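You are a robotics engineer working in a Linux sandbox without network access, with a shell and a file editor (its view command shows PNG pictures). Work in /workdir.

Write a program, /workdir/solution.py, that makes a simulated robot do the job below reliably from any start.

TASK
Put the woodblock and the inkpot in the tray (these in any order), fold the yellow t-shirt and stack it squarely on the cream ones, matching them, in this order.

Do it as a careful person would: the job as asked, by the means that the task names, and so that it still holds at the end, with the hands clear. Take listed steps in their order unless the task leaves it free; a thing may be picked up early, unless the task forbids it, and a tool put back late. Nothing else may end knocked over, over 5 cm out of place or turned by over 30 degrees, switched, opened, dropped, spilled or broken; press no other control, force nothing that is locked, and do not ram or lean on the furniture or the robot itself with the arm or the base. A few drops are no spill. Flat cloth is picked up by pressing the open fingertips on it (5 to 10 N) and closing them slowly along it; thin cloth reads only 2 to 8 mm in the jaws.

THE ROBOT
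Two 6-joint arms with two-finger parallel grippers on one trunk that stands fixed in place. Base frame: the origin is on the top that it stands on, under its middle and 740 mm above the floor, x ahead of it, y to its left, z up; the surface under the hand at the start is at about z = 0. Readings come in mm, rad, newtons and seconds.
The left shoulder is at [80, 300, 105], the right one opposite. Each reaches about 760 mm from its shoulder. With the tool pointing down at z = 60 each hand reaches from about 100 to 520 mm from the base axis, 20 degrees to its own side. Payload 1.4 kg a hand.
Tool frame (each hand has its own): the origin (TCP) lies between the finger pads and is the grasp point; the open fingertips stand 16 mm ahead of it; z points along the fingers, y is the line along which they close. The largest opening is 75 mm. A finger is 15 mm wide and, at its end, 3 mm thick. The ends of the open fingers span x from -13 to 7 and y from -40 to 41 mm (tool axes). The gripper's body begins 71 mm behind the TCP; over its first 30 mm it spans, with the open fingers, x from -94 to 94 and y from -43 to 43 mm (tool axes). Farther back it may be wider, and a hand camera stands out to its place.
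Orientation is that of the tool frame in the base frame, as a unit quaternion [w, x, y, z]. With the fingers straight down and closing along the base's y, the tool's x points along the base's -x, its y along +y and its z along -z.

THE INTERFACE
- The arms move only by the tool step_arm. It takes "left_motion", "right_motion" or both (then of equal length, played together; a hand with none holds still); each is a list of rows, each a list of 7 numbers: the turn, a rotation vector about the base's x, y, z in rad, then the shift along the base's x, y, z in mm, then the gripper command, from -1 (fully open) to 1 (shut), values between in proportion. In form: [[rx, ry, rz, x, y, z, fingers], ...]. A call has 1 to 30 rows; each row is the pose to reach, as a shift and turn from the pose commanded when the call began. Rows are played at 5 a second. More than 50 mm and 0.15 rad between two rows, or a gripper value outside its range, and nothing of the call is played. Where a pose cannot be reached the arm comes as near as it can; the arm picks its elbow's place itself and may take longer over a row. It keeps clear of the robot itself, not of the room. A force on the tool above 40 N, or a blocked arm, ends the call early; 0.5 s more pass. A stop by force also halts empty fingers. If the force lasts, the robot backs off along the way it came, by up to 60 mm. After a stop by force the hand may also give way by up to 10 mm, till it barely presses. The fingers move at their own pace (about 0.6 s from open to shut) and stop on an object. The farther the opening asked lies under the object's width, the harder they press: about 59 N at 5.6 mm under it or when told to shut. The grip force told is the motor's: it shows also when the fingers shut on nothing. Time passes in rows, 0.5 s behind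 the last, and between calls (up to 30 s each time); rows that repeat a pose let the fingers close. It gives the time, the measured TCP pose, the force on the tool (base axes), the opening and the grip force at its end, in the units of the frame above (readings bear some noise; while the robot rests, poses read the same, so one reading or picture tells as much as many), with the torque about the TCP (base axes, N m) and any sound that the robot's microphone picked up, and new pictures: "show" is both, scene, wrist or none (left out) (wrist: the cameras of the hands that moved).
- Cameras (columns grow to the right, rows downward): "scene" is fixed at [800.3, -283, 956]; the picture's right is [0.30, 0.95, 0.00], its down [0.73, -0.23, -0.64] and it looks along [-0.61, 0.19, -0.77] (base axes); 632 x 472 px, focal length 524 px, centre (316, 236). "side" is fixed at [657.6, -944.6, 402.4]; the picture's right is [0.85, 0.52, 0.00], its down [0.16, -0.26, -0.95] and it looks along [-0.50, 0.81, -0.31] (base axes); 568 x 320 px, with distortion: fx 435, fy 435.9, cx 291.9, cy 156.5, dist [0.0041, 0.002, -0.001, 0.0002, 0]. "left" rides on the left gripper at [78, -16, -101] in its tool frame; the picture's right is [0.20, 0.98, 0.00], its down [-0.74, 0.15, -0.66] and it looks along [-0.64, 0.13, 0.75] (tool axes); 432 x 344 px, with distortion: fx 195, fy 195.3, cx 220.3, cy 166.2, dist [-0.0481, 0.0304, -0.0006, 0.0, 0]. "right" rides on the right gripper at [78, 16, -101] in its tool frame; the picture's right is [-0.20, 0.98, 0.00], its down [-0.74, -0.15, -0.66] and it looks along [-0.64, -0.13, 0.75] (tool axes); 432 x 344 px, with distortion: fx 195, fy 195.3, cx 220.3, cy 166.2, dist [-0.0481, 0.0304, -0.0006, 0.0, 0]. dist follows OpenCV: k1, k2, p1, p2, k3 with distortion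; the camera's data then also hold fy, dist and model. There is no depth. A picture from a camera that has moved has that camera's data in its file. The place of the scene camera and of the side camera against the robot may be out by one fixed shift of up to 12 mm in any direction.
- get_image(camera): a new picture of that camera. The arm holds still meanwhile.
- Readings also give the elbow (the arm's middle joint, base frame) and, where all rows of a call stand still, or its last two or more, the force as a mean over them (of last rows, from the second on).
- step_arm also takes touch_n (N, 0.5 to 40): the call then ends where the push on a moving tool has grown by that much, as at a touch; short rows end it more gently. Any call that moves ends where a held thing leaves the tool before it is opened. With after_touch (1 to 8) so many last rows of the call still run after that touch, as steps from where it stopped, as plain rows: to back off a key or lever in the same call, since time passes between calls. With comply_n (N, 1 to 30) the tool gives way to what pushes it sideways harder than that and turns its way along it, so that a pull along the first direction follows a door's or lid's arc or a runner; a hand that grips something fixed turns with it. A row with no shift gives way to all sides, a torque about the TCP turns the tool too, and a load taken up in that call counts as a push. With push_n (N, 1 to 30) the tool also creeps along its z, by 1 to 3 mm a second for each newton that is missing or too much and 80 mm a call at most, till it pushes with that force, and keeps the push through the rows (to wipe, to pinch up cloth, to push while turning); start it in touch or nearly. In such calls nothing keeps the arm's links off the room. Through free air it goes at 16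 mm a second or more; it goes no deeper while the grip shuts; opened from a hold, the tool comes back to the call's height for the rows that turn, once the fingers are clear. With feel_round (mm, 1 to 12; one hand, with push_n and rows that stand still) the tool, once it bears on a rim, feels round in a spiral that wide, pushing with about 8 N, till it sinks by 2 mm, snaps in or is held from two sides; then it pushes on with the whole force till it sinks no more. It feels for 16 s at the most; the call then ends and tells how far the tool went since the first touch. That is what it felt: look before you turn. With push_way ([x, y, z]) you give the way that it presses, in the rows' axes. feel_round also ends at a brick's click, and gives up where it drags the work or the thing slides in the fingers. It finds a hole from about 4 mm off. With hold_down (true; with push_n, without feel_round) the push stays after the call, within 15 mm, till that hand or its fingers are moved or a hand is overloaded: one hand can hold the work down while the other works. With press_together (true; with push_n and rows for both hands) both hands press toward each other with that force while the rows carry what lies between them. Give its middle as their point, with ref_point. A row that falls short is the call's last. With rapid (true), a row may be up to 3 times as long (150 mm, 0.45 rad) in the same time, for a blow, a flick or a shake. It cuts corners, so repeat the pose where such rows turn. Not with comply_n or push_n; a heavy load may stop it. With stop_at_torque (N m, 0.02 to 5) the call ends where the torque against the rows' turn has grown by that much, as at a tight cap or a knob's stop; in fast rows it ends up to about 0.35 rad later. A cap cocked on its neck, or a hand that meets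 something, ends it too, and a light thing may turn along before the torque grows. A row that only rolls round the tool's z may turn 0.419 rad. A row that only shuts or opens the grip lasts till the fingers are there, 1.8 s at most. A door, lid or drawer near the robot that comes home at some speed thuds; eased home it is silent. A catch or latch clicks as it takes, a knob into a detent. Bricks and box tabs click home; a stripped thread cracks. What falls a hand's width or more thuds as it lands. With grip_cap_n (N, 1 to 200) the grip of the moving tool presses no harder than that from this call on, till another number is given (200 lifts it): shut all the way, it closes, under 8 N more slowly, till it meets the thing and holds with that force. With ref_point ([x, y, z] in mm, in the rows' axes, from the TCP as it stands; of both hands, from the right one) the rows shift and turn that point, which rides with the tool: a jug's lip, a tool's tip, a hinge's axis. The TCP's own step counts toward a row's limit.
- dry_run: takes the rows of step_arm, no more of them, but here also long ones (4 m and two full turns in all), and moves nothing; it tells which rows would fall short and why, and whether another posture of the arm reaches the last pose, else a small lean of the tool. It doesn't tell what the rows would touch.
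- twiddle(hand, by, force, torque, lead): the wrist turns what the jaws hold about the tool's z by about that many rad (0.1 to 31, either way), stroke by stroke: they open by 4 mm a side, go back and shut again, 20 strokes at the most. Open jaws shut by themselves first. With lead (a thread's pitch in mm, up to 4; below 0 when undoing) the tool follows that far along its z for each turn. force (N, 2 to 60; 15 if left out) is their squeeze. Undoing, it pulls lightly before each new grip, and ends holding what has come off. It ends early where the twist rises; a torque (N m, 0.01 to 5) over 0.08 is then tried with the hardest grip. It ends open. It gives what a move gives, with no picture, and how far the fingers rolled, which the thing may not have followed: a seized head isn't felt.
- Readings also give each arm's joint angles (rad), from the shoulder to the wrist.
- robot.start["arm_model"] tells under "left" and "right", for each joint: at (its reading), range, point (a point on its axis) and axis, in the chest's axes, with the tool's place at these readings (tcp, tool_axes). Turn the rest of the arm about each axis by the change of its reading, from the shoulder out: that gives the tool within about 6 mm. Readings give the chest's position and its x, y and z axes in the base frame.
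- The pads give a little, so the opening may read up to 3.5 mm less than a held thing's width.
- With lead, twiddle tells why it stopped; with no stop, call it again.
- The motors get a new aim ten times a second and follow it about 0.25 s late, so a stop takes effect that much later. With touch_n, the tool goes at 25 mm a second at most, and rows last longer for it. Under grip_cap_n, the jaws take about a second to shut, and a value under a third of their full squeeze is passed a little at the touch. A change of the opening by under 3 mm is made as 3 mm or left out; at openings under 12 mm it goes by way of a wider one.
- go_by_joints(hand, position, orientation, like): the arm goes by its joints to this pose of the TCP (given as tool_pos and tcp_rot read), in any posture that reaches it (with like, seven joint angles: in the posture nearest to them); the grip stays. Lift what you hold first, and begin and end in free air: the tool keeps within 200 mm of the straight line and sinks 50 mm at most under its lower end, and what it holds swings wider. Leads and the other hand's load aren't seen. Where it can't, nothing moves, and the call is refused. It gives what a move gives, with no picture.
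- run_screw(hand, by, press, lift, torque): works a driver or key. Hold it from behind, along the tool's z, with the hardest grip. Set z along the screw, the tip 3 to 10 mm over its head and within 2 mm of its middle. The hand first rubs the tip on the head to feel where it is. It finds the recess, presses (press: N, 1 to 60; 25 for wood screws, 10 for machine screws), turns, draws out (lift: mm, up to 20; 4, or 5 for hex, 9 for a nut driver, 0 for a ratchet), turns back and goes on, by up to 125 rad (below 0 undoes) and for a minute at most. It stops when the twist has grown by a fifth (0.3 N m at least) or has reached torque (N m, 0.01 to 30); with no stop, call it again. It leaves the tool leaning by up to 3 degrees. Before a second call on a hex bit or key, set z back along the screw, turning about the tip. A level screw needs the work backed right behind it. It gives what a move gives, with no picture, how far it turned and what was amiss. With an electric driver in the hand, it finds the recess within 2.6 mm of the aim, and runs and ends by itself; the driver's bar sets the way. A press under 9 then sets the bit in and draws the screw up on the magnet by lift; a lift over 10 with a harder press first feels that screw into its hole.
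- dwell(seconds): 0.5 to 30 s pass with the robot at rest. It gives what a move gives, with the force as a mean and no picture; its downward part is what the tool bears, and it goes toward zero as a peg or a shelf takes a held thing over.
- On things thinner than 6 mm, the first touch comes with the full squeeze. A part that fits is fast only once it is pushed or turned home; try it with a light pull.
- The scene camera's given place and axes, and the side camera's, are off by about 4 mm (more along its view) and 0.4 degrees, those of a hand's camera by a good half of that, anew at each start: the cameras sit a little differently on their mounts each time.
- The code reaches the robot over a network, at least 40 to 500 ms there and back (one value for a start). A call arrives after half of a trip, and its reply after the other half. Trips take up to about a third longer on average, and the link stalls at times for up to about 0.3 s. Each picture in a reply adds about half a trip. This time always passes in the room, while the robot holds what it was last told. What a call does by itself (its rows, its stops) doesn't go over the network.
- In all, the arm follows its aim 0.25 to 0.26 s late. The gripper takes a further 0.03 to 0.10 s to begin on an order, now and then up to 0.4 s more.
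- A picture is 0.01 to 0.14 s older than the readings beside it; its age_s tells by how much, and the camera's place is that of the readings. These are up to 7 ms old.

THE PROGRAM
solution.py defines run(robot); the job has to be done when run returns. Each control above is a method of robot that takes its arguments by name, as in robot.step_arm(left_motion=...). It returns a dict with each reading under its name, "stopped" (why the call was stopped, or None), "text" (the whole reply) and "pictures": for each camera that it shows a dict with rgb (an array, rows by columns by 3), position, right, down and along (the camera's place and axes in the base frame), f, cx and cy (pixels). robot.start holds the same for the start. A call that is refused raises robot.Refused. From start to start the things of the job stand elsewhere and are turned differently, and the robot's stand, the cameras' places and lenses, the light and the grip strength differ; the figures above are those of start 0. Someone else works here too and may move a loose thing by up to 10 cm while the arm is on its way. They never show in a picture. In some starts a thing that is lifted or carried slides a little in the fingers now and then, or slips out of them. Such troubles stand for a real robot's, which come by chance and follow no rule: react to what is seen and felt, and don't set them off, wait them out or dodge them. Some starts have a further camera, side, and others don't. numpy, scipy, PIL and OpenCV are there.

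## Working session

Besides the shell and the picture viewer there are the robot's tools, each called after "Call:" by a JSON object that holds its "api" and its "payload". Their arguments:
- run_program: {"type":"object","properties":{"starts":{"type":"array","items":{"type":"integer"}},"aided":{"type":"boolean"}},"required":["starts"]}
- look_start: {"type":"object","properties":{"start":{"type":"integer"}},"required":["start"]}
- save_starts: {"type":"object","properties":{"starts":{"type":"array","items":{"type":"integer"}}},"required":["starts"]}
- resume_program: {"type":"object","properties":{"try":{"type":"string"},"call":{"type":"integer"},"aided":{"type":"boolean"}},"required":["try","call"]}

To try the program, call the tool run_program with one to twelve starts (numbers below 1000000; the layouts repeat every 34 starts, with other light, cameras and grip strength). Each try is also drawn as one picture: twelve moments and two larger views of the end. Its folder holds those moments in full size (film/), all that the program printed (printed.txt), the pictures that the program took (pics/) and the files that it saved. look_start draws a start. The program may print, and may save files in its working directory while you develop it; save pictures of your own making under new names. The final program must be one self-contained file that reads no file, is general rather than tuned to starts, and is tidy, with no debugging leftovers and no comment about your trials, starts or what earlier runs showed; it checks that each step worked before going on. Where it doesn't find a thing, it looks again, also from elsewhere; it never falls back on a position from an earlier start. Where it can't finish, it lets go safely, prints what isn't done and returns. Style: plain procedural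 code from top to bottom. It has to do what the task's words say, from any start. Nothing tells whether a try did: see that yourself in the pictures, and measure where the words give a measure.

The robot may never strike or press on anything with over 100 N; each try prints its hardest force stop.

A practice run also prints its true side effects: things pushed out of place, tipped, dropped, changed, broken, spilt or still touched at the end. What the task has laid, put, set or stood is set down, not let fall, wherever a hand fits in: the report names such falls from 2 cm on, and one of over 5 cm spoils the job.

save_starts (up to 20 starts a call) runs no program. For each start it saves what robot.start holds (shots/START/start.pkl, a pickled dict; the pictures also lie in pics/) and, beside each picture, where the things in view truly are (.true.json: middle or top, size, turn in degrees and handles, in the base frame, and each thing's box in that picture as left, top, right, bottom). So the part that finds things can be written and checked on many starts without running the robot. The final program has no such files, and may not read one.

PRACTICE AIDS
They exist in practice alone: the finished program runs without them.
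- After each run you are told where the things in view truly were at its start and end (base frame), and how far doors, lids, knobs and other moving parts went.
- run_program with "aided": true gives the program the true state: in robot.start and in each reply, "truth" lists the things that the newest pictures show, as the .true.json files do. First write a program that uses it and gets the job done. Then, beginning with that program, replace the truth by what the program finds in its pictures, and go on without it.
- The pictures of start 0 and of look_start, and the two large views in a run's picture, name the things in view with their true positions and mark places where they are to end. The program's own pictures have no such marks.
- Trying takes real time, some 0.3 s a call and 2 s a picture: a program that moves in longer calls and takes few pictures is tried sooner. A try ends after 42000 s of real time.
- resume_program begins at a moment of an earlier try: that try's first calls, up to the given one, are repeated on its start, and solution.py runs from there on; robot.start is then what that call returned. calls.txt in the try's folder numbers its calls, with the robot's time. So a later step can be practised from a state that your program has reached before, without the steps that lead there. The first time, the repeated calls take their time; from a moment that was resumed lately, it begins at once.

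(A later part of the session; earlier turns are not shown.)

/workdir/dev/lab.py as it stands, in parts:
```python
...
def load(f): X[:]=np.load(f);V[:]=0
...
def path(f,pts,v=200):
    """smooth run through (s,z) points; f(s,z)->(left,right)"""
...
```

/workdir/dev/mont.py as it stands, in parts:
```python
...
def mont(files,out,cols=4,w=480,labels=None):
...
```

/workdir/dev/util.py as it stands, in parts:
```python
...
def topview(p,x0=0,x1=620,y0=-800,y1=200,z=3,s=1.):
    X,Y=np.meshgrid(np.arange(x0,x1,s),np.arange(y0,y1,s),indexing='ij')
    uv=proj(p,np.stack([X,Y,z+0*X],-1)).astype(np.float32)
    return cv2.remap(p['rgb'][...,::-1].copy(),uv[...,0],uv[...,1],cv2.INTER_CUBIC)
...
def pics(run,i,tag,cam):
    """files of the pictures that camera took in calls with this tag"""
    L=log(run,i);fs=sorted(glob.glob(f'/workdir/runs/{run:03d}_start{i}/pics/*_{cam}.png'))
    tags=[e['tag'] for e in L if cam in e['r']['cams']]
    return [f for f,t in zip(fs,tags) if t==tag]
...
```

Call:
{"api": "run_program", "payload": {"starts": [0,6,22,17,28,19,15,1,8,11,3,13], "aided": true}}

```text
start 0: the program crashed; ended at 58 s after 28 calls; force stops 0; side effects: none; picture: runs/005_start0/film.png
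truly, at the start (base frame, mm): woodblock middle [477.0, 329.0, 10.0], turned -90.0 degrees; tray top [166.0, 48.0, 10.0], turned 88.0 degrees; inkpot middle [363.0, 303.0, 20.0], turned -81.0 degrees; yellow t-shirt middle [266.0, -548.0, 32.0], its own corners (two of the hem, then the upper outer ends) [[344.0, -561.0, 1.0], [272.0, -554.0, 1.0], [239.0, -441.0, 1.0], [303.0, -635.0, 1.0]], the middle of its top edge [189.0, -509.0, 5.0], 20% lying open; folded cream t-shirt middle [359.0, 42.0, 37.0], turned 88.0 degrees; folded cream t-shirt middle [352.0, 43.0, 16.0], turned 87.0 degrees; stock board middle [296.0, 43.0, 3.0], turned 88.0 degrees; tray middle [166.0, 48.0, 17.0], turned 88.0 degrees; purple block middle [350.0, 655.0, 12.0], turned -178.0 degrees
truly, at the end (base frame, mm): woodblock middle [179.0, 111.0, 20.0], turned 179.0 degrees; tray top [166.0, 51.0, 10.0], turned 88.0 degrees; inkpot middle [182.0, 35.0, 30.0], turned -82.0 degrees; yellow t-shirt middle [317.0, -321.0, 15.0], its own corners (two of the hem, then the upper outer ends) [[368.0, -479.0, 2.0], [317.0, -349.0, 8.0], [329.0, -98.0, 10.0], [229.0, -524.0, 3.0]], the middle of its top edge [234.0, -265.0, 2.0], 39% lying open; tray middle [166.0, 51.0, 17.0], turned 88.0 degrees; folded cream t-shirt middle [359.0, 42.0, 37.0], turned 88.0 degrees; stock board middle [296.0, 43.0, 3.0], turned 88.0 degrees; folded cream t-shirt middle [352.0, 43.0, 16.0], turned 87.0 degrees
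me 0 {'how': 'A', 'style': 0, 'inset': 6, 'v': 104, 'v1': 220, 'force': 7, 'fin': 16, 'v2': 200}
inkpot lean 0.0 w 42 40.5 z 13.2 28.1 f [-0.7, 1.7, -1.3]
woodblock lean 0.0 w 36 35.9 z 8.3 18.0 f [0.4, 0.6, -1.8]
cuff offs [[0.0, 0.0]] cost 0.0 [0]
cuff_pinch style 0 took 4.3 [(2, 4.0)]
drag [ 236.4 -446. ] [ 231.2 -386.3] [ 335.  -226.9] [320.  -96.9] -55.9 -62.0
Traceback (most recent call last):
  File "solution.py", line 571, in run
    try: job()
         ~~~^^
  File "solution.py", line 589, in job
    guess=neck-placed(collar,6,0) if not hasattr(now['robot'].r,'err') else now['robot'].r.err[:2];say('collar',misfit,collar,'guess',guess)
                                                                            ~~~~~~~~~~~~~~~~~~^^^^
TypeError: 'function' object is not subscriptable

start 6: the program crashed; ended at 58 s after 28 calls; force stops 0; side effects: none; picture: runs/005_start6/film.png
truly, at the start (base frame, mm): woodblock middle [462.0, 216.0, 10.0], turned -93.0 degrees; tray top [172.0, 13.0, 10.0], turned 78.0 degrees; inkpot middle [306.0, 204.0, 20.0], turned -97.0 degrees; yellow t-shirt middle [183.0, -599.0, 32.0], its own corners (two of the hem, then the upper outer ends) [[258.0, -624.0, 1.0], [187.0, -605.0, 1.0], [175.0, -488.0, 1.0], [204.0, -691.0, 1.0]], the middle of its top edge [114.0, -546.0, 5.0], 21% lying open; purple block middle [350.0, 555.0, 12.0], turned -178.0 degrees; folded cream t-shirt middle [362.0, -27.0, 37.0], turned 78.0 degrees; folded cream t-shirt middle [355.0, -22.0, 16.0], turned 77.0 degrees; stock board middle [299.0, -15.0, 3.0], turned 78.0 degrees; address label middle [215.0, 615.0, 75.0], turned 90.0 degrees; tray middle [172.0, 13.0, 17.0], turned 78.0 degrees; label feeder middle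 [189.0, 615.0, 38.0], turned 90.0 degrees
truly, at the end (base frame, mm): woodblock middle [175.0, 45.0, 20.0], turned -13.0 degrees; tray top [173.0, 13.0, 10.0], turned 78.0 degrees; inkpot middle [160.0, -35.0, 30.0], turned -87.0 degrees; yellow t-shirt middle [290.0, -368.0, 17.0], its own corners (two of the hem, then the upper outer ends) [[309.0, -522.0, 5.0], [264.0, -413.0, 14.0], [332.0, -151.0, 1.0], [174.0, -556.0, 2.0]], the middle of its top edge [218.0, -300.0, 2.0], 38% lying open; tray middle [173.0, 13.0, 17.0], turned 78.0 degrees; stock board middle [300.0, -14.0, 3.0], turned 78.0 degrees; folded cream t-shirt middle [363.0, -25.0, 37.0], turned 79.0 degrees; folded cream t-shirt middle [356.0, -20.0, 16.0], turned 77.0 degrees; purple block middle [350.0, 555.0, 12.0], turned -178.0 degrees; address label middle [215.0, 615.0, 75.0], turned 90.0 degrees
me 6 {'how': 'C', 'style': 1, 'inset': 6, 'v': 114, 'v1': 220, 'force': 10, 'fin': 16, 'v2': 200}
inkpot lean 0.0 w 42 40.3 z 11.2 24.9 f [-1.2, 1.9, -1.0]
woodblock lean 0.0 w 36 35.5 z 3.0 17.4 f [-0.6, -0.1, -0.5]
cuff offs [[0.0, 0.0]] cost 0.0 [0]
cuff_pinch style 1 took 8.7 [(4, 8.5)]
drag [ 171.8 -493.4] [ 166.6 -433.7] [ 335.  -282.6] [ 320.  -152.6] -66.5 -70.4
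Traceback (most recent call last):
  File "solution.py", line 571, in run
    try: job()
         ~~~^^
  File "solution.py", line 589, in job
    guess=neck-placed(collar,6,0) if not hasattr(now['robot'].r,'err') else now['robot'].r.err[:2];say('collar',misfit,collar,'guess',guess)
                                                                            ~~~~~~~~~~~~~~~~~~^^^^
TypeError: 'function' object is not subscriptable

start 22: the program crashed; ended at 45 s after 28 calls; force stops 0; side effects: none; picture: runs/005_start22/film.png
truly, at the start (base frame, mm): woodblock middle [478.0, 219.0, 10.0], turned -89.0 degrees; tray top [202.0, 34.0, 10.0], turned 75.0 degrees; inkpot middle [326.0, 237.0, 20.0], turned -102.0 degrees; yellow t-shirt middle [189.0, -551.0, 32.0], its own corners (two of the hem, then the upper outer ends) [[267.0, -567.0, 1.0], [194.0, -557.0, 1.0], [166.0, -443.0, 1.0], [223.0, -639.0, 1.0]], the middle of its top edge [113.0, -509.0, 5.0], 21% lying open; purple block middle [350.0, 555.0, 12.0], turned -178.0 degrees; folded cream t-shirt middle [389.0, -15.0, 37.0], turned 75.0 degrees; folded cream t-shirt middle [383.0, -12.0, 16.0], turned 74.0 degrees; stock board middle [327.0, 0.0, 3.0], turned 75.0 degrees; tray middle [202.0, 34.0, 17.0], turned 75.0 degrees; address label middle [215.0, 615.0, 75.0], turned 90.0 degrees; label feeder middle [189.0, 615.0, 38.0], turned 90.0 degrees
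truly, at the end (base frame, mm): woodblock middle [210.0, 70.0, 20.0], turned -16.0 degrees; tray top [203.0, 36.0, 10.0], turned 75.0 degrees; inkpot middle [191.0, -9.0, 30.0], turned -103.0 degrees; yellow t-shirt middle [361.0, -247.0, 24.0], its own corners (two of the hem, then the upper outer ends) [[401.0, -228.0, 1.0], [354.0, -206.0, 1.0], [317.0, -118.0, 8.0], [368.0, -335.0, 1.0]], the middle of its top edge [289.0, -312.0, 2.0], 27% lying open; tray middle [203.0, 36.0, 17.0], turned 75.0 degrees; stock board middle [329.0, 3.0, 3.0], turned 75.0 degrees; folded cream t-shirt middle [391.0, -11.0, 37.0], turned 76.0 degrees; folded cream t-shirt middle [384.0, -8.0, 16.0], turned 75.0 degrees; purple block middle [350.0, 555.0, 12.0], turned -178.0 degrees; address label middle [215.0, 615.0, 75.0], turned 90.0 degrees
me 22 {'how': 'C', 'style': 2, 'inset': 6, 'v': 104, 'v1': 150, 'force': 7, 'fin': 16, 'v2': 200}
inkpot lean 0.0 w 42 40.5 z 11.3 25.6 f [-0.8, 1.8, -0.7]
woodblock lean 0.0 w 36 35.2 z 5.8 20.9 f [-0.2, -0.2, -0.5]
cuff offs [[0.0, 0.0]] cost 0.1 [-10]
cuff_pinch style 2 took 3.2 [(5, 4.4)]
drag [ 163.1 -448.1] [ 157.9 -388.3] [ 335.  -266.3] [ 320.  -136.3] -58.8 -67.8
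Traceback (most recent call last):
  File "solution.py", line 571, in run
    try: job()
         ~~~^^
  File "solution.py", line 589, in job
    guess=neck-placed(collar,6,0) if not hasattr(now['robot'].r,'err') else now['robot'].r.err[:2];say('collar',misfit,collar,'guess',guess)
                                                                            ~~~~~~~~~~~~~~~~~~^^^^
TypeError: 'function' object is not subscriptable

start 17: the program crashed; ended at 54 s after 28 calls; force stops 0; side effects: none; picture: runs/005_start17/film.png
truly, at the start (base frame, mm): woodblock middle [423.0, 232.0, 10.0], turned -113.0 degrees; tray top [160.0, -8.0, 10.0], turned 91.0 degrees; inkpot middle [297.0, 261.0, 20.0], turned -77.0 degrees; yellow t-shirt middle [195.0, -592.0, 32.0], its own corners (two of the hem, then the upper outer ends) [[272.0, -612.0, 1.0], [200.0, -598.0, 1.0], [179.0, -483.0, 1.0], [223.0, -682.0, 1.0]], the middle of its top edge [123.0, -544.0, 5.0], 21% lying open; folded cream t-shirt middle [353.0, -2.0, 37.0], turned 92.0 degrees; folded cream t-shirt middle [344.0, -4.0, 16.0], turned 90.0 degrees; stock board middle [290.0, -5.0, 3.0], turned 91.0 degrees; purple block middle [300.0, 605.0, 12.0], turned -178.0 degrees; tray middle [160.0, -8.0, 17.0], turned 91.0 degrees; address label middle [165.0, 665.0, 75.0], turned 90.0 degrees
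truly, at the end (base frame, mm): woodblock middle [157.0, 28.0, 20.0], turned -178.0 degrees; tray top [160.0, -8.0, 10.0], turned 91.0 degrees; inkpot middle [158.0, -51.0, 30.0], turned -66.0 degrees; yellow t-shirt middle [294.0, -355.0, 15.0], its own corners (two of the hem, then the upper outer ends) [[303.0, -525.0, 11.0], [264.0, -386.0, 16.0], [331.0, -128.0, 1.0], [181.0, -545.0, 2.0]], the middle of its top edge [217.0, -288.0, 2.0], 40% lying open; tray middle [160.0, -8.0, 17.0], turned 91.0 degrees; stock board middle [290.0, -5.0, 3.0], turned 91.0 degrees; folded cream t-shirt middle [353.0, -2.0, 37.0], turned 92.0 degrees; folded cream t-shirt middle [344.0, -4.0, 16.0], turned 90.0 degrees
me 17 {'how': 'C', 'style': 0, 'inset': 12, 'v': 114, 'v1': 220, 'force': 10, 'fin': 16, 'v2': 200}
inkpot lean 0.0 w 42 40.3 z 12.3 26.1 f [0.8, 1.9, -0.4]
woodblock lean 0.0 w 36 35.3 z 6.6 20.4 f [0.8, 0.2, -1.2]
cuff offs [[0.0, 0.0]] cost 0.0 [0]
cuff_pinch style 0 took 3.5 [(2, 4.3)]
drag [ 175.9 -487.6] [ 170.7 -427.8] [ 335. -275.] [ 320. -145.] -62.3 -69.2
Traceback (most recent call last):
  File "solution.py", line 571, in run
    try: job()
         ~~~^^
  File "solution.py", line 589, in job
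    guess=neck-placed(collar,6,0) if not hasattr(now['robot'].r,'err') else now['robot'].r.err[:2];say('collar',misfit,collar,'guess',guess)
                                                                            ~~~~~~~~~~~~~~~~~~^^^^
TypeError: 'function' object is not subscriptable

start 28: the program crashed; ended at 63 s after 28 calls; force stops 0; side effects: none; picture: runs/005_start28/film.png
truly, at the start (base frame, mm): woodblock middle [458.0, 229.0, 10.0], turned -93.0 degrees; tray top [186.0, 32.0, 10.0], turned 81.0 degrees; inkpot middle [345.0, 224.0, 20.0], turned -87.0 degrees; yellow t-shirt middle [242.0, -522.0, 32.0], its own corners (two of the hem, then the upper outer ends) [[321.0, -518.0, 1.0], [249.0, -526.0, 1.0], [192.0, -424.0, 1.0], [297.0, -599.0, 1.0]], the middle of its top edge [158.0, -500.0, 5.0], 20% lying open; purple block middle [350.0, 555.0, 12.0], turned -178.0 degrees; folded cream t-shirt middle [378.0, 4.0, 37.0], turned 82.0 degrees; folded cream t-shirt middle [371.0, 11.0, 16.0], turned 80.0 degrees; stock board middle [314.0, 12.0, 3.0], turned 81.0 degrees; tray middle [186.0, 32.0, 17.0], turned 81.0 degrees; address label middle [215.0, 615.0, 75.0], turned 90.0 degrees; label feeder middle [189.0, 615.0, 38.0], turned 90.0 degrees
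truly, at the end (base frame, mm): woodblock middle [189.0, 70.0, 20.0], turned -9.0 degrees; tray top [186.0, 32.0, 10.0], turned 81.0 degrees; inkpot middle [176.0, -12.0, 30.0], turned -82.0 degrees; yellow t-shirt middle [303.0, -339.0, 16.0], its own corners (two of the hem, then the upper outer ends) [[349.0, -442.0, 2.0], [318.0, -322.0, 10.0], [325.0, -130.0, 7.0], [230.0, -551.0, 4.0]], the middle of its top edge [216.0, -292.0, 2.0], 39% lying open; tray middle [186.0, 32.0, 17.0], turned 81.0 degrees; stock board middle [314.0, 12.0, 3.0], turned 81.0 degrees; folded cream t-shirt middle [378.0, 4.0, 37.0], turned 82.0 degrees; folded cream t-shirt middle [371.0, 11.0, 16.0], turned 80.0 degrees; purple block middle [350.0, 555.0, 12.0], turned -178.0 degrees; address label middle [215.0, 615.0, 75.0], turned 90.0 degrees
me 28 {'how': 'A', 'style': 1, 'inset': 12, 'v': 104, 'v1': 220, 'force': 7, 'fin': 26, 'v2': 200}
inkpot lean 0.0 w 42 40.5 z 12.4 24.4 f [-0.8, 1.5, -0.5]
woodblock lean 0.0 w 36 35.3 z 6.5 17.9 f [0.4, 0.2, -1.4]
cuff offs [[0.0, 0.0]] cost 0.1 [-10]
cuff_pinch style 1 took 4.5 [(4, 2.8)]
drag [ 190.7 -429. ] [ 185.5 -369.3] [ 335.  -256.6] [ 320.  -126.6] -43.4 -66.3
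Traceback (most recent call last):
  File "solution.py", line 571, in run
    try: job()
         ~~~^^
  File "solution.py", line 589, in job
    guess=neck-placed(collar,6,0) if not hasattr(now['robot'].r,'err') else now['robot'].r.err[:2];say('collar',misfit,collar,'guess',guess)
                                                                            ~~~~~~~~~~~~~~~~~~^^^^
TypeError: 'function' object is not subscriptable

start 19: the program crashed; ended at 55 s after 28 calls; force stops 0; side effects: none; picture: runs/005_start19/film.png
truly, at the start (base frame, mm): woodblock middle [524.0, 440.0, 10.0], turned -121.0 degrees; tray top [218.0, 206.0, 10.0], turned 85.0 degrees; inkpot middle [429.0, 446.0, 20.0], turned -101.0 degrees; yellow t-shirt middle [312.0, -372.0, 32.0], its own corners (two of the hem, then the upper outer ends) [[391.0, -367.0, 1.0], [319.0, -376.0, 1.0], [262.0, -274.0, 1.0], [368.0, -449.0, 1.0]], the middle of its top edge [228.0, -351.0, 5.0], 21% lying open; purple block middle [400.0, 805.0, 12.0], turned -178.0 degrees; address label middle [265.0, 865.0, 75.0], turned 90.0 degrees; label feeder middle [239.0, 865.0, 38.0], turned 90.0 degrees; tray middle [218.0, 206.0, 17.0], turned 85.0 degrees; stock board middle [347.0, 194.0, 3.0], turned 85.0 degrees; folded cream t-shirt middle [410.0, 190.0, 37.0], turned 85.0 degrees; folded cream t-shirt middle [403.0, 194.0, 16.0], turned 84.0 degrees
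truly, at the end (base frame, mm): woodblock middle [222.0, 248.0, 20.0], turned 173.0 degrees; tray top [218.0, 206.0, 10.0], turned 85.0 degrees; inkpot middle [218.0, 168.0, 30.0], turned -127.0 degrees; yellow t-shirt middle [347.0, -191.0, 15.0], its own corners (two of the hem, then the upper outer ends) [[400.0, -322.0, 2.0], [342.0, -253.0, 16.0], [336.0, 30.0, 16.0], [295.0, -406.0, 1.0]], the middle of its top edge [247.0, -151.0, 2.0], 40% lying open; tray middle [218.0, 206.0, 17.0], turned 85.0 degrees; stock board middle [347.0, 194.0, 3.0], turned 85.0 degrees; folded cream t-shirt middle [410.0, 190.0, 37.0], turned 85.0 degrees; folded cream t-shirt middle [403.0, 194.0, 16.0], turned 84.0 degrees
me 19 {'how': 'A', 'style': 2, 'inset': 12, 'v': 114, 'v1': 220, 'force': 10, 'fin': 26, 'v2': 200}
inkpot lean 0.0 w 42 40.6 z 15.4 28.1 f [-0.3, 0.8, -1.1]
woodblock lean 15.0 w 36 35.4 z 8.9 22.3 f [-0.6, 0.3, -0.5]
cuff offs [[0.0, 0.0]] cost 0.1 [0]
cuff_pinch style 2 took 3.7 [(1, 4.5)]
drag [ 260.4 -279.3] [ 255.1 -219.5] [335 -90] [320  40] -43.1 -47.4
Traceback (most recent call last):
  File "solution.py", line 571, in run
    try: job()
         ~~~^^
  File "solution.py", line 589, in job
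    guess=neck-placed(collar,6,0) if not hasattr(now['robot'].r,'err') else now['robot'].r.err[:2];say('collar',misfit,collar,'guess',guess)
                                                                            ~~~~~~~~~~~~~~~~~~^^^^
TypeError: 'function' object is not subscriptable

start 15: the program crashed; ended at 52 s after 28 calls; force stops 0; side effects: shirt stamp was dropped, not set down; picture: runs/005_start15/film.png
truly, at the start (base frame, mm): woodblock middle [483.0, 276.0, 10.0], turned -99.0 degrees; tray top [200.0, 47.0, 10.0], turned 103.0 degrees; inkpot middle [351.0, 307.0, 20.0], turned -83.0 degrees; yellow t-shirt middle [324.0, -491.0, 32.0], its own corners (two of the hem, then the upper outer ends) [[402.0, -480.0, 1.0], [331.0, -494.0, 1.0], [267.0, -396.0, 1.0], [384.0, -563.0, 1.0]], the middle of its top edge [239.0, -475.0, 5.0], 21% lying open; folded cream t-shirt middle [388.0, 93.0, 37.0], turned 104.0 degrees; folded cream t-shirt middle [380.0, 85.0, 16.0], turned 102.0 degrees; stock board middle [326.0, 77.0, 3.0], turned 103.0 degrees; tray middle [200.0, 47.0, 17.0], turned 103.0 degrees; purple block middle [350.0, 655.0, 12.0], turned -178.0 degrees
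truly, at the end (base frame, mm): woodblock middle [461.0, 277.0, 10.0], turned -97.0 degrees; tray top [200.0, 47.0, 10.0], turned 103.0 degrees; inkpot middle [208.0, 5.0, 30.0], turned -72.0 degrees; yellow t-shirt middle [339.0, -283.0, 16.0], its own corners (two of the hem, then the upper outer ends) [[412.0, -419.0, 2.0], [342.0, -330.0, 7.0], [336.0, -55.0, 1.0], [292.0, -500.0, 2.0]], the middle of its top edge [243.0, -245.0, 2.0], 39% lying open; folded cream t-shirt middle [388.0, 93.0, 37.0], turned 104.0 degrees; tray middle [200.0, 47.0, 17.0], turned 103.0 degrees; stock board middle [326.0, 77.0, 3.0], turned 103.0 degrees; folded cream t-shirt middle [380.0, 84.0, 16.0], turned 102.0 degrees
me 15 {'how': 'C', 'style': 0, 'inset': 20, 'v': 104, 'v1': 150, 'force': 7, 'fin': 16, 'v2': 140}
inkpot lean 0.0 w 42 40.3 z 12.7 25.6 f [0.6, 1.2, -1.3]
STOP woodblock_carry stopped in row 5 (left hand): the held thing left the tool; the commanded pose is now the measured one []
woodblock lean 0.0 w 36 35.3 z 7.0 18.4 f [-0.1, -0.3, -1.3]
cuff offs [[0.0, 0.0]] cost 0.0 [0]
cuff_pinch style 0 took 7.5 [(2, 6.8)]
drag [ 266.3 -401.9] [ 261.1 -342.1] [ 335.  -190.2] [320.  -60.2] -39.5 -57.3
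Traceback (most recent call last):
  File "solution.py", line 571, in run
    try: job()
         ~~~^^
  File "solution.py", line 589, in job
    guess=neck-placed(collar,6,0) if not hasattr(now['robot'].r,'err') else now['robot'].r.err[:2];say('collar',misfit,collar,'guess',guess)
                                                                            ~~~~~~~~~~~~~~~~~~^^^^
TypeError: 'function' object is not subscriptable

start 1: the program crashed; ended at 53 s after 28 calls; force stops 0; side effects: none; picture: runs/005_start1/film.png
truly, at the start (base frame, mm): woodblock middle [525.0, 487.0, 10.0], turned -99.0 degrees; tray top [247.0, 291.0, 10.0], turned 71.0 degrees; inkpot middle [369.0, 470.0, 20.0], turned -79.0 degrees; yellow t-shirt middle [354.0, -316.0, 32.0], its own corners (two of the hem, then the upper outer ends) [[433.0, -307.0, 1.0], [361.0, -319.0, 1.0], [300.0, -219.0, 1.0], [413.0, -390.0, 1.0]], the middle of its top edge [270.0, -297.0, 5.0], 20% lying open; address label middle [265.0, 915.0, 75.0], turned 90.0 degrees; purple block middle [400.0, 855.0, 12.0], turned -178.0 degrees; label feeder middle [239.0, 915.0, 38.0], turned 90.0 degrees; tray middle [247.0, 291.0, 17.0], turned 71.0 degrees; stock board middle [370.0, 249.0, 3.0], turned 71.0 degrees; folded cream t-shirt middle [431.0, 231.0, 37.0], turned 72.0 degrees; folded cream t-shirt middle [425.0, 232.0, 16.0], turned 71.0 degrees
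truly, at the end (base frame, mm): woodblock middle [260.0, 328.0, 20.0], turned 161.0 degrees; tray top [247.0, 291.0, 10.0], turned 71.0 degrees; inkpot middle [238.0, 256.0, 30.0], turned -128.0 degrees; yellow t-shirt middle [357.0, -175.0, 17.0], its own corners (two of the hem, then the upper outer ends) [[439.0, -294.0, 2.0], [359.0, -228.0, 4.0], [329.0, 49.0, 14.0], [361.0, -371.0, 1.0]], the middle of its top edge [253.0, -149.0, 2.0], 38% lying open; tray middle [247.0, 291.0, 17.0], turned 71.0 degrees; stock board middle [370.0, 249.0, 3.0], turned 71.0 degrees; folded cream t-shirt middle [431.0, 231.0, 37.0], turned 72.0 degrees; folded cream t-shirt middle [425.0, 232.0, 16.0], turned 71.0 degrees
me 1 {'how': 'A', 'style': 1, 'inset': 20, 'v': 114, 'v1': 220, 'force': 10, 'fin': 16, 'v2': 140}
inkpot lean 0.0 w 42 40.9 z 15.9 28.9 f [-1.2, 0.3, -2.0]
woodblock lean 25.0 w 36 35.3 z 9.2 19.5 f [-0.1, -0.3, -0.4]
cuff offs [[0.0, 0.0]] cost 0.2 [0]
cuff_pinch style 1 took 8.8 [(2, 6.6)]
drag [ 298.7 -225.4] [ 293.5 -165.6] [335 -90] [320  40] -41.1 -47.4
Traceback (most recent call last):
  File "solution.py", line 571, in run
    try: job()
         ~~~^^
  File "solution.py", line 589, in job
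    guess=neck-placed(collar,6,0) if not hasattr(now['robot'].r,'err') else now['robot'].r.err[:2];say('collar',misfit,collar,'guess',guess)
                                                                            ~~~~~~~~~~~~~~~~~~^^^^
TypeError: 'function' object is not subscriptable

start 8: the program crashed; ended at 59 s after 28 calls; force stops 0; side effects: none; picture: runs/005_start8/film.png
truly, at the start (base frame, mm): woodblock middle [487.0, 557.0, 10.0], turned -61.0 degrees; tray top [260.0, 307.0, 10.0], turned 90.0 degrees; inkpot middle [375.0, 519.0, 20.0], turned -121.0 degrees; yellow t-shirt middle [277.0, -207.0, 32.0], its own corners (two of the hem, then the upper outer ends) [[356.0, -217.0, 1.0], [283.0, -212.0, 1.0], [248.0, -100.0, 1.0], [316.0, -293.0, 1.0]], the middle of its top edge [200.0, -168.0, 5.0], 21% lying open; tray middle [260.0, 307.0, 17.0], turned 90.0 degrees; address label middle [265.0, 965.0, 75.0], turned 90.0 degrees; label feeder middle [239.0, 965.0, 38.0], turned 90.0 degrees; purple block middle [400.0, 905.0, 12.0], turned -178.0 degrees; stock board middle [389.0, 307.0, 3.0], turned 90.0 degrees; folded cream t-shirt middle [453.0, 308.0, 37.0], turned 90.0 degrees; folded cream t-shirt middle [446.0, 307.0, 16.0], turned 89.0 degrees
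truly, at the end (base frame, mm): woodblock middle [263.0, 348.0, 20.0], turned -91.0 degrees; tray top [260.0, 307.0, 10.0], turned 90.0 degrees; inkpot middle [262.0, 269.0, 30.0], turned -157.0 degrees; yellow t-shirt middle [299.0, -110.0, 20.0], its own corners (two of the hem, then the upper outer ends) [[359.0, -213.0, 2.0], [294.0, -151.0, 8.0], [336.0, 31.0, 15.0], [291.0, -283.0, 1.0]], the middle of its top edge [211.0, -68.0, 2.0], 31% lying open; tray middle [260.0, 307.0, 17.0], turned 90.0 degrees; stock board middle [389.0, 307.0, 3.0], turned 90.0 degrees; folded cream t-shirt middle [453.0, 308.0, 37.0], turned 90.0 degrees; folded cream t-shirt middle [446.0, 307.0, 16.0], turned 89.0 degrees
me 8 {'how': 'A', 'style': 2, 'inset': 20, 'v': 104, 'v1': 220, 'force': 7, 'fin': 16, 'v2': 140}
inkpot lean 0.0 w 42 40.3 z 16.4 26.1 f [0.9, 0.1, -0.9]
woodblock lean 20.0 w 48 47.4 z 4.2 14.1 f [2.3, 0.1, -0.9]
cuff offs [[0.0, 0.0]] cost 0.3 [0]
cuff_pinch style 2 took 7.7 [(2, 4.3)]
drag [ 245.4 -105.7] [240.2 -45.9] [335.  -15.9] [320.   44.3] 124.5 -47.1
Traceback (most recent call last):
  File "solution.py", line 571, in run
    try: job()
         ~~~^^
  File "solution.py", line 589, in job
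    guess=neck-placed(collar,6,0) if not hasattr(now['robot'].r,'err') else now['robot'].r.err[:2];say('collar',misfit,collar,'guess',guess)
                                                                            ~~~~~~~~~~~~~~~~~~^^^^
TypeError: 'function' object is not subscriptable

start 11: the program crashed; ended at 50 s after 28 calls; force stops 0; side effects: none; picture: runs/005_start11/film.png
truly, at the start (base frame, mm): woodblock middle [469.0, 356.0, 10.0], turned -86.0 degrees; tray top [221.0, 102.0, 10.0], turned 103.0 degrees; inkpot middle [405.0, 384.0, 20.0], turned -80.0 degrees; yellow t-shirt middle [277.0, -409.0, 32.0], its own corners (two of the hem, then the upper outer ends) [[356.0, -404.0, 1.0], [284.0, -413.0, 1.0], [227.0, -311.0, 1.0], [332.0, -486.0, 1.0]], the middle of its top edge [193.0, -387.0, 5.0], 21% lying open; folded cream t-shirt middle [409.0, 147.0, 37.0], turned 103.0 degrees; folded cream t-shirt middle [401.0, 139.0, 16.0], turned 102.0 degrees; stock board middle [348.0, 131.0, 3.0], turned 103.0 degrees; tray middle [221.0, 102.0, 17.0], turned 103.0 degrees; purple block middle [400.0, 705.0, 12.0], turned -178.0 degrees
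truly, at the end (base frame, mm): woodblock middle [220.0, 152.0, 20.0], turned -169.0 degrees; tray top [221.0, 102.0, 10.0], turned 103.0 degrees; inkpot middle [413.0, 462.0, 20.0], turned -78.0 degrees; yellow t-shirt middle [385.0, -142.0, 25.0], its own corners (two of the hem, then the upper outer ends) [[422.0, -137.0, 2.0], [392.0, -166.0, 1.0], [339.0, -16.0, 13.0], [487.0, -210.0, 1.0]], the middle of its top edge [300.0, -216.0, 2.0], 29% lying open; folded cream t-shirt middle [409.0, 147.0, 37.0], turned 103.0 degrees; stock board middle [348.0, 131.0, 3.0], turned 103.0 degrees; folded cream t-shirt middle [401.0, 139.0, 16.0], turned 102.0 degrees; tray middle [221.0, 102.0, 17.0], turned 103.0 degrees; address label middle [265.0, 765.0, 75.0], turned 90.0 degrees; purple block middle [400.0, 705.0, 12.0], turned -178.0 degrees; label feeder middle [239.0, 765.0, 38.0], turned 90.0 degrees
me 11 {'how': 'A', 'style': 0, 'inset': 12, 'v': 114, 'v1': 220, 'force': 10, 'fin': 16, 'v2': 140}
inkpot lean 0.0 w 42 0.0 z 38.3 49.2 f [0.8, -0.1, -0.6]
woodblock lean 0.0 w 36 36.0 z 5.3 16.0 f [-0.6, 0.2, -2.0]
cuff offs [[0.0, 0.0]] cost 0.1 [-10]
cuff_pinch style 0 took 7.4 [(1, 6.6)]
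drag [ 225.7 -316. ] [ 220.5 -256.3] [ 335.  -136.2] [320.   -6.2] -44.4 -51.5
Traceback (most recent call last):
  File "solution.py", line 571, in run
    try: job()
         ~~~^^
  File "solution.py", line 589, in job
    guess=neck-placed(collar,6,0) if not hasattr(now['robot'].r,'err') else now['robot'].r.err[:2];say('collar',misfit,collar,'guess',guess)
                                                                            ~~~~~~~~~~~~~~~~~~^^^^
TypeError: 'function' object is not subscriptable

start 3: the program crashed; ended at 48 s after 28 calls; force stops 0; side effects: none; picture: runs/005_start3/film.png
truly, at the start (base frame, mm): woodblock middle [469.0, 236.0, 10.0], turned -113.0 degrees; tray top [239.0, 18.0, 10.0], turned 80.0 degrees; inkpot middle [377.0, 233.0, 20.0], turned -76.0 degrees; yellow t-shirt middle [362.0, -516.0, 32.0], its own corners (two of the hem, then the upper outer ends) [[441.0, -526.0, 1.0], [368.0, -521.0, 1.0], [332.0, -409.0, 1.0], [402.0, -601.0, 1.0]], the middle of its top edge [284.0, -478.0, 5.0], 21% lying open; folded cream t-shirt middle [430.0, -12.0, 37.0], turned 81.0 degrees; folded cream t-shirt middle [423.0, -6.0, 16.0], turned 80.0 degrees; stock board middle [367.0, -4.0, 3.0], turned 80.0 degrees; purple block middle [400.0, 605.0, 12.0], turned -178.0 degrees; tray middle [239.0, 18.0, 17.0], turned 80.0 degrees; address label middle [265.0, 665.0, 75.0], turned 90.0 degrees; label feeder middle [239.0, 665.0, 38.0], turned 90.0 degrees
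truly, at the end (base frame, mm): woodblock middle [248.0, 65.0, 20.0], turned 170.0 degrees; tray top [239.0, 18.0, 10.0], turned 80.0 degrees; inkpot middle [236.0, -12.0, 30.0], turned -74.0 degrees; yellow t-shirt middle [360.0, -357.0, 17.0], its own corners (two of the hem, then the upper outer ends) [[441.0, -505.0, 7.0], [350.0, -388.0, 2.0], [331.0, -133.0, 1.0], [347.0, -574.0, 2.0]], the middle of its top edge [256.0, -332.0, 2.0], 39% lying open; tray middle [239.0, 18.0, 17.0], turned 80.0 degrees; stock board middle [367.0, -4.0, 3.0], turned 80.0 degrees; folded cream t-shirt middle [430.0, -12.0, 37.0], turned 81.0 degrees; folded cream t-shirt middle [423.0, -6.0, 16.0], turned 80.0 degrees
me 3 {'how': 'A', 'style': 1, 'inset': 12, 'v': 104, 'v1': 150, 'force': 7, 'fin': 26, 'v2': 140}
inkpot lean 0.0 w 42 39.9 z 10.5 23.7 f [-0.6, 1.8, -0.3]
woodblock lean 0.0 w 36 35.3 z 6.7 18.1 f [2.3, -1.0, 0.1]
cuff offs [[0.0, 0.0]] cost 0.0 [0]
cuff_pinch style 1 took 8.3 [(1, 8.3)]
drag [ 329.3 -415. ] [ 324.1 -355.2] [ 335.  -272.3] [ 320.  -142.3] -54.8 -68.8
Traceback (most recent call last):
  File "solution.py", line 571, in run
    try: job()
         ~~~^^
  File "solution.py", line 589, in job
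    guess=neck-placed(collar,6,0) if not hasattr(now['robot'].r,'err') else now['robot'].r.err[:2];say('collar',misfit,collar,'guess',guess)
                                                                            ~~~~~~~~~~~~~~~~~~^^^^
TypeError: 'function' object is not subscriptable

start 13: the program crashed; ended at 51 s after 28 calls; force stops 0; side effects: none; picture: runs/005_start13/film.png
truly, at the start (base frame, mm): woodblock middle [413.0, 340.0, 10.0], turned -105.0 degrees; tray top [188.0, 64.0, 10.0], turned 89.0 degrees; inkpot middle [325.0, 303.0, 20.0], turned -126.0 degrees; yellow t-shirt middle [320.0, -493.0, 32.0], its own corners (two of the hem, then the upper outer ends) [[398.0, -508.0, 1.0], [325.0, -499.0, 1.0], [296.0, -385.0, 1.0], [354.0, -581.0, 1.0]], the middle of its top edge [244.0, -451.0, 5.0], 20% lying open; folded cream t-shirt middle [382.0, 62.0, 37.0], turned 89.0 degrees; folded cream t-shirt middle [374.0, 62.0, 16.0], turned 88.0 degrees; stock board middle [318.0, 61.0, 3.0], turned 89.0 degrees; tray middle [188.0, 64.0, 17.0], turned 89.0 degrees; purple block middle [350.0, 655.0, 12.0], turned -178.0 degrees
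truly, at the end (base frame, mm): woodblock middle [411.0, 368.0, 10.0], turned -77.0 degrees; tray top [188.0, 64.0, 10.0], turned 89.0 degrees; inkpot middle [186.0, 21.0, 30.0], turned -128.0 degrees; yellow t-shirt middle [339.0, -320.0, 16.0], its own corners (two of the hem, then the upper outer ends) [[404.0, -465.0, 2.0], [346.0, -366.0, 2.0], [342.0, -92.0, 15.0], [291.0, -535.0, 2.0]], the middle of its top edge [240.0, -281.0, 2.0], 40% lying open; tray middle [188.0, 64.0, 17.0], turned 89.0 degrees; stock board middle [318.0, 61.0, 3.0], turned 89.0 degrees; folded cream t-shirt middle [382.0, 62.0, 37.0], turned 89.0 degrees; folded cream t-shirt middle [374.0, 62.0, 16.0], turned 88.0 degrees
me 13 {'how': 'C', 'style': 2, 'inset': 12, 'v': 114, 'v1': 220, 'force': 10, 'fin': 26, 'v2': 140}
inkpot lean 0.0 w 42 40.6 z 12.1 24.7 f [0.5, 0.3, -1.3]
STOP woodblock_carry stopped in row 4 (left hand): the held thing left the tool; the commanded pose is now the measured one []
woodblock lean 0.0 w 36 35.5 z 4.5 18.0 f [0.1, 0.4, -1.3]
cuff offs [[0.0, 0.0]] cost 0.1 [0]
cuff_pinch style 2 took 3.5 [(2, 4.1)]
drag [ 293.6 -390.2] [ 288.4 -330.4] [ 335. -209.] [320. -79.] -57.9 -59.6
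Traceback (most recent call last):
  File "solution.py", line 571, in run
    try: job()
         ~~~^^
  File "solution.py", line 589, in job
    guess=neck-placed(collar,6,0) if not hasattr(now['robot'].r,'err') else now['robot'].r.err[:2];say('collar',misfit,collar,'guess',guess)
                                                                            ~~~~~~~~~~~~~~~~~~^^^^
TypeError: 'function' object is not subscriptable
```

```bash
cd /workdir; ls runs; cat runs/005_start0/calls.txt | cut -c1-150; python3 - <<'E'
import sys;sys.path.insert(0,'dev');import util,numpy as np,re
S=[0,6,22,17,28,19,15,1,8,11,3,13]
L=util.log(5,0)
for a,b in zip(L,L[1:]): print(b['tag'],round(b['r'].get('time_s',0),1),round(b['wall']-a['wall']),end=' | ')
print()
e=[e for e in L if e['tag']=='dry'][0];print(e['r']['text'][:900])
E
```

```text
003_start8
004_start0
004_start1
004_start10
004_start15
004_start17
004_start19
004_start22
004_start24
004_start28
004_start29
004_start6
004_start8
005_start0
005_start1
005_start11
005_start13
005_start15
005_start17
005_start19
005_start22
005_start28
005_start3
005_start6
005_start8
1 1.6 s step_arm
2 2.6 s dry_run
3 3.0 s dry_run
4 3.5 s dry_run
5 3.9 s dry_run
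6 4.3 s dry_run
7 6.1 s step_arm
8 7.9 s step_arm
9 9.6 s step_arm
10 12.5 s step_arm
11 15.8 s step_arm
12 17.6 s step_arm
13 19.7 s step_arm
14 22.1 s step_arm
15 24.0 s step_arm
16 25.5 s step_arm
17 28.5 s step_arm
18 32.1 s step_arm
19 34.1 s step_arm
20 36.2 s step_arm
21 37.3 s step_arm
22 39.1 s step_arm
23 42.4 s step_arm
24 43.9 s step_arm
25 48.2 s step_arm
26 52.1 s step_arm
27 54.7 s step_arm
28 57.8 s step_arm
look0 1.6 9 | dry 0 4 | dry 0 2 | dry 0 3 | dry 0 3 | dry 0 2 | inkpot_over 6.1 9 | inkpot_hover 7.9 8 | inkpot_down 9.6 6 | inkpot_grip 12.5 11 | inkpot_carry 15.8 15 | inkpot_set 17.6 10 | inkpot_let 19.7 9 | woodblock_over 22.1 10 | woodblock_hover 24.0 7 | woodblock_down 25.5 5 | woodblock_grip 28.5 11 | woodblock_carry 32.1 18 | woodblock_set 34.1 12 | woodblock_let 36.2 10 | woodblock_let 37.3 4 | look1 39.1 8 | cuff_hover 42.4 37 | cuff_down 43.9 98 | cuff_pinch 48.2 265 | drag 52.1 192 | drag_let 54.7 113 | look2 57.8 15 | 
every row is in reach
```

```bash
cd /workdir; cat dev/mont.py; python3 - <<'E'
import sys;sys.path.insert(0,'dev');import util,numpy as np,cv2
from mont import mont
S=[0,6,22,17,28,19,15,1,8,11,3,13]
ims=[]
for i in S:
    f=util.pics(5,i,'look2','scene')[-1];p=util.load(f);y=util.yel(util.log(5,i)[-1]);c=y['centre']
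    im=util.topview(p,80,580,c[1]-300,c[1]+300,4,1.5)
    n=y['neck'];cv2.circle(im,(int((n[1]-c[1]+300)/1.5),int((n[0]-80)/1.5)),4,(0,0,255),1)
    ims.append(im)
mont(ims,'pics/m.png',4,330,[str(i) for i in S])
E
```

```text
import sys,cv2,numpy as np
def mont(files,out,cols=4,w=480,labels=None):
    ims=[]
    for k,f in enumerate(files):
        im=cv2.imread(f) if isinstance(f,str) else f
        im=cv2.resize(im,(w,int(w*im.shape[0]/im.shape[1])),interpolation=cv2.INTER_CUBIC if w>im.shape[1] else cv2.INTER_AREA)
        t=labels[k] if labels else (f.split('/')[-3][-8:]+' '+f.split('/')[-1][:-4] if isinstance(f,str) else str(k))
        cv2.putText(im,t,(3,13),0,.45,(0,0,0),3);cv2.putText(im,t,(3,13),0,.45,(255,255,255),1)
        ims.append(im)
    rows=[]
    for k in range(0,len(ims),cols):
        r=ims[k:k+cols];h=max(i.shape[0] for i in r)
        r=[np.pad(i,((0,h-i.shape[0]),(0,0),(0,0))) for i in r]
        r=np.hstack(r);rows.append(np.pad(r,((0,0),(0,cols*w-r.shape[1]),(0,0))))
    cv2.imwrite(out,np.vstack(rows))
if __name__=='__main__':
    mont(sys.argv[3:],'/workdir/pics/m.png',int(sys.argv[1]),int(sys.argv[2]))
```

View /workdir/pics/m.png

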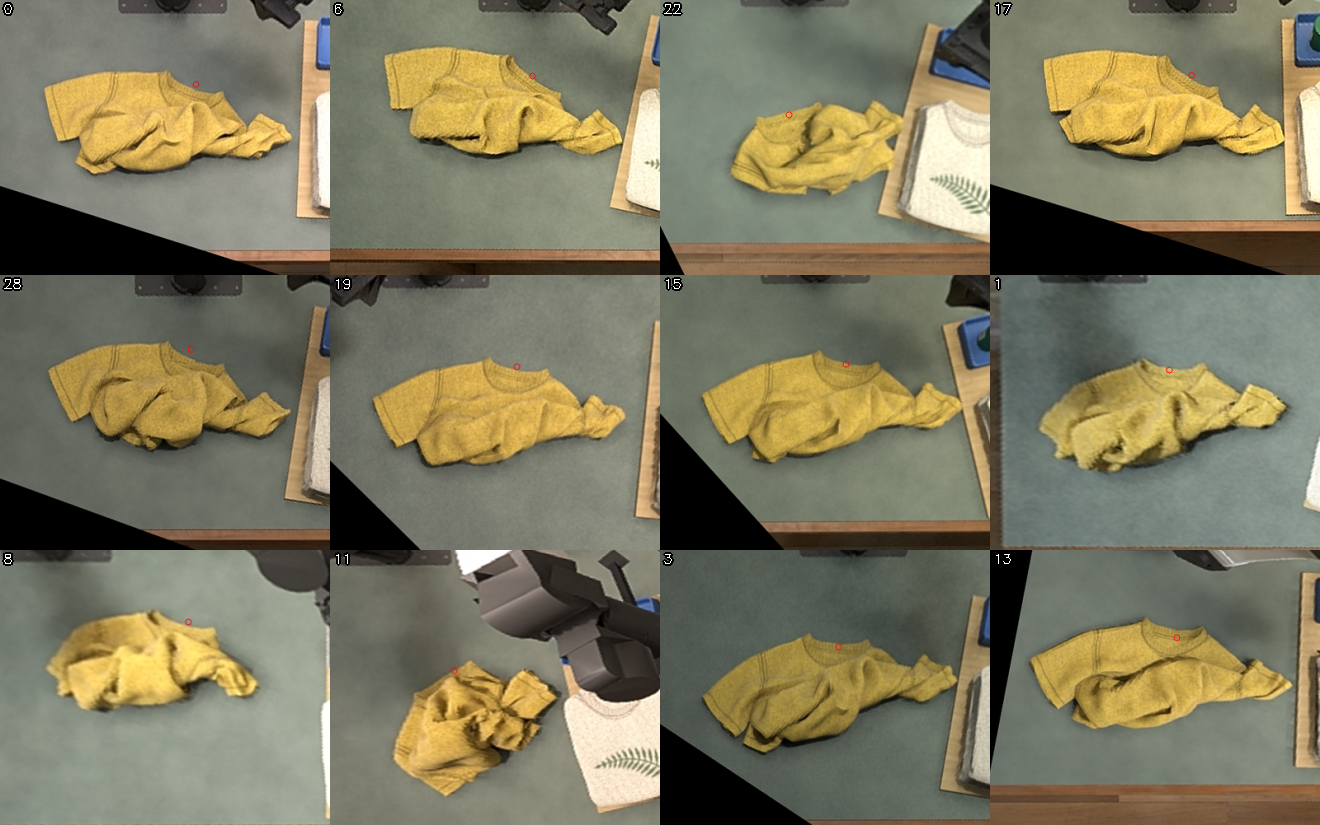

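```bash
cd /workdir; python3 - <<'E'
import sys;sys.path.insert(0,'dev');import util,numpy as np,re
S=[0,6,22,17,28,19,15,1,8,11,3,13]
n=0
for i in S:
    out=[]
    for e in util.log(5,i):
        if e['tag']!='dry': continue
        G=e['notes'][0][1];t=e['r']['text']
        if n<2 and 'every' not in t: print(t[:700]);n+=1
        rows=[int(x) for x in re.findall(r'[Rr]ows? (\d+)',t)]
        out.append('ok(min %d)'%G.min() if 'every' in t else '%s:%d'%(rows[:1],G[rows[0]-1]) if rows else t[:60])
    print(i,out)
E
```

```text
right hand would fall short: row 17 (row 17: the arm would meet the other arm; short by 6.0 mm and 0.0 rad; another posture of the arm reaches the last pose)
0 ['ok(min -51)', 'ok(min -65)', 'ok(min -22)', '[17]:-19', 'ok(min -24)']
6 ['ok(min -22)', 'ok(min -39)', 'ok(min -75)', 'ok(min -39)', 'ok(min -39)']
left hand would fall short: row 10 (row 10: the arm would meet the other arm; short by 4.0 mm and 0.0 rad; another posture of the arm reaches the last pose)
22 ['ok(min -21)', '[10]:1', 'ok(min -16)', '[8]:-12', 'ok(min -45)']
17 ['[11]:-14', 'ok(min -32)', 'ok(min -31)', '[17]:-31', '[13]:-5']
28 ['[6]:20', 'ok(min -21)', 'ok(min -25)', 'ok(min -38)', 'ok(min -19)']
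19 ['ok(min -50)', 'ok(min -33)', 'ok(min -56)', 'ok(min -53)', '[17]:-16']
15 ['ok(min -33)', 'ok(min -47)', 'ok(min -51)', 'ok(min -33)', 'ok(min -21)']
1 ['ok(min -37)', 'ok(min -23)', 'ok(min -18)', 'ok(min -34)', '[16]:-27']
8 ['ok(min -24)', 'ok(min -59)', 'ok(min -29)', 'ok(min -51)', 'ok(min -24)']
11 ['ok(min -48)', 'ok(min -40)', 'ok(min -25)', 'ok(min -45)', '[15]:-11']
3 ['ok(min -30)', 'ok(min -42)', 'ok(min -15)', 'ok(min -30)', 'ok(min -51)']
13 ['[1]:92', '[1]:118', '[1]:176', '[1]:75', 'ok(min -33)']
```

```bash
cd /workdir; python3 - <<'E'
import sys;sys.path.insert(0,'dev');import util,numpy as np,cv2
from mont import mont
S=[0,6,22,17,28,19,15,1,8,11,3,13]
ims=[]
for i in S:
    ims.append(util.pics(5,i,'cuff_down','right')[-1])
mont(ims,'pics/m.png',4,340,[str(i) for i in S])
for i in (28,13):
    for e in util.log(5,i):
        if e['tag']=='dry' and 'every' not in e['r']['text']: print(i,e['r']['text'][:260])
E
```

```text
28 left hand would fall short: row 6 (row 6: the arm would meet the other arm; short by 4.0 mm and 0.0 rad; another posture of the arm reaches the last pose)
13 right hand would fall short: row 1, 2, 3, 4, 5, 6, 7, 8, 9, 10, 11, 12, 13, 14, 15, 16, 17, 18, 19, 20 (row 1: joint 4 at its end (1 is at the shoulder); short by 344.0 mm and 2.059 rad; another posture of the arm reaches the last pose)
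13 right hand would fall short: row 1, 2, 3, 4, 5, 6, 7, 8, 9, 10, 11, 12, 13, 14, 15, 16, 17, 18, 19, 20 (row 1: joint 4 at its end (1 is at the shoulder); short by 524.0 mm and 2.409 rad; another posture of the arm reaches the last pose)
13 right hand would fall short: row 1, 2, 3, 4, 5, 6, 7, 8, 9, 10, 11, 12, 13, 14, 15, 16, 17, 18, 19, 20 (row 1: joint 4 at its end (1 is at the shoulder); short by 326.0 mm and 1.501 rad; another posture of the arm reaches the last pose)
13 right hand would fall short: row 1, 2, 3, 4, 5, 6, 7, 8, 9, 10, 11, 12, 13, 14, 15, 16, 17, 18, 19, 20 (row 1: joint 4 at its end (1 is at the shoulder); short by 429.0 mm and 1.449 rad; another posture of the arm reaches the last pose)
```

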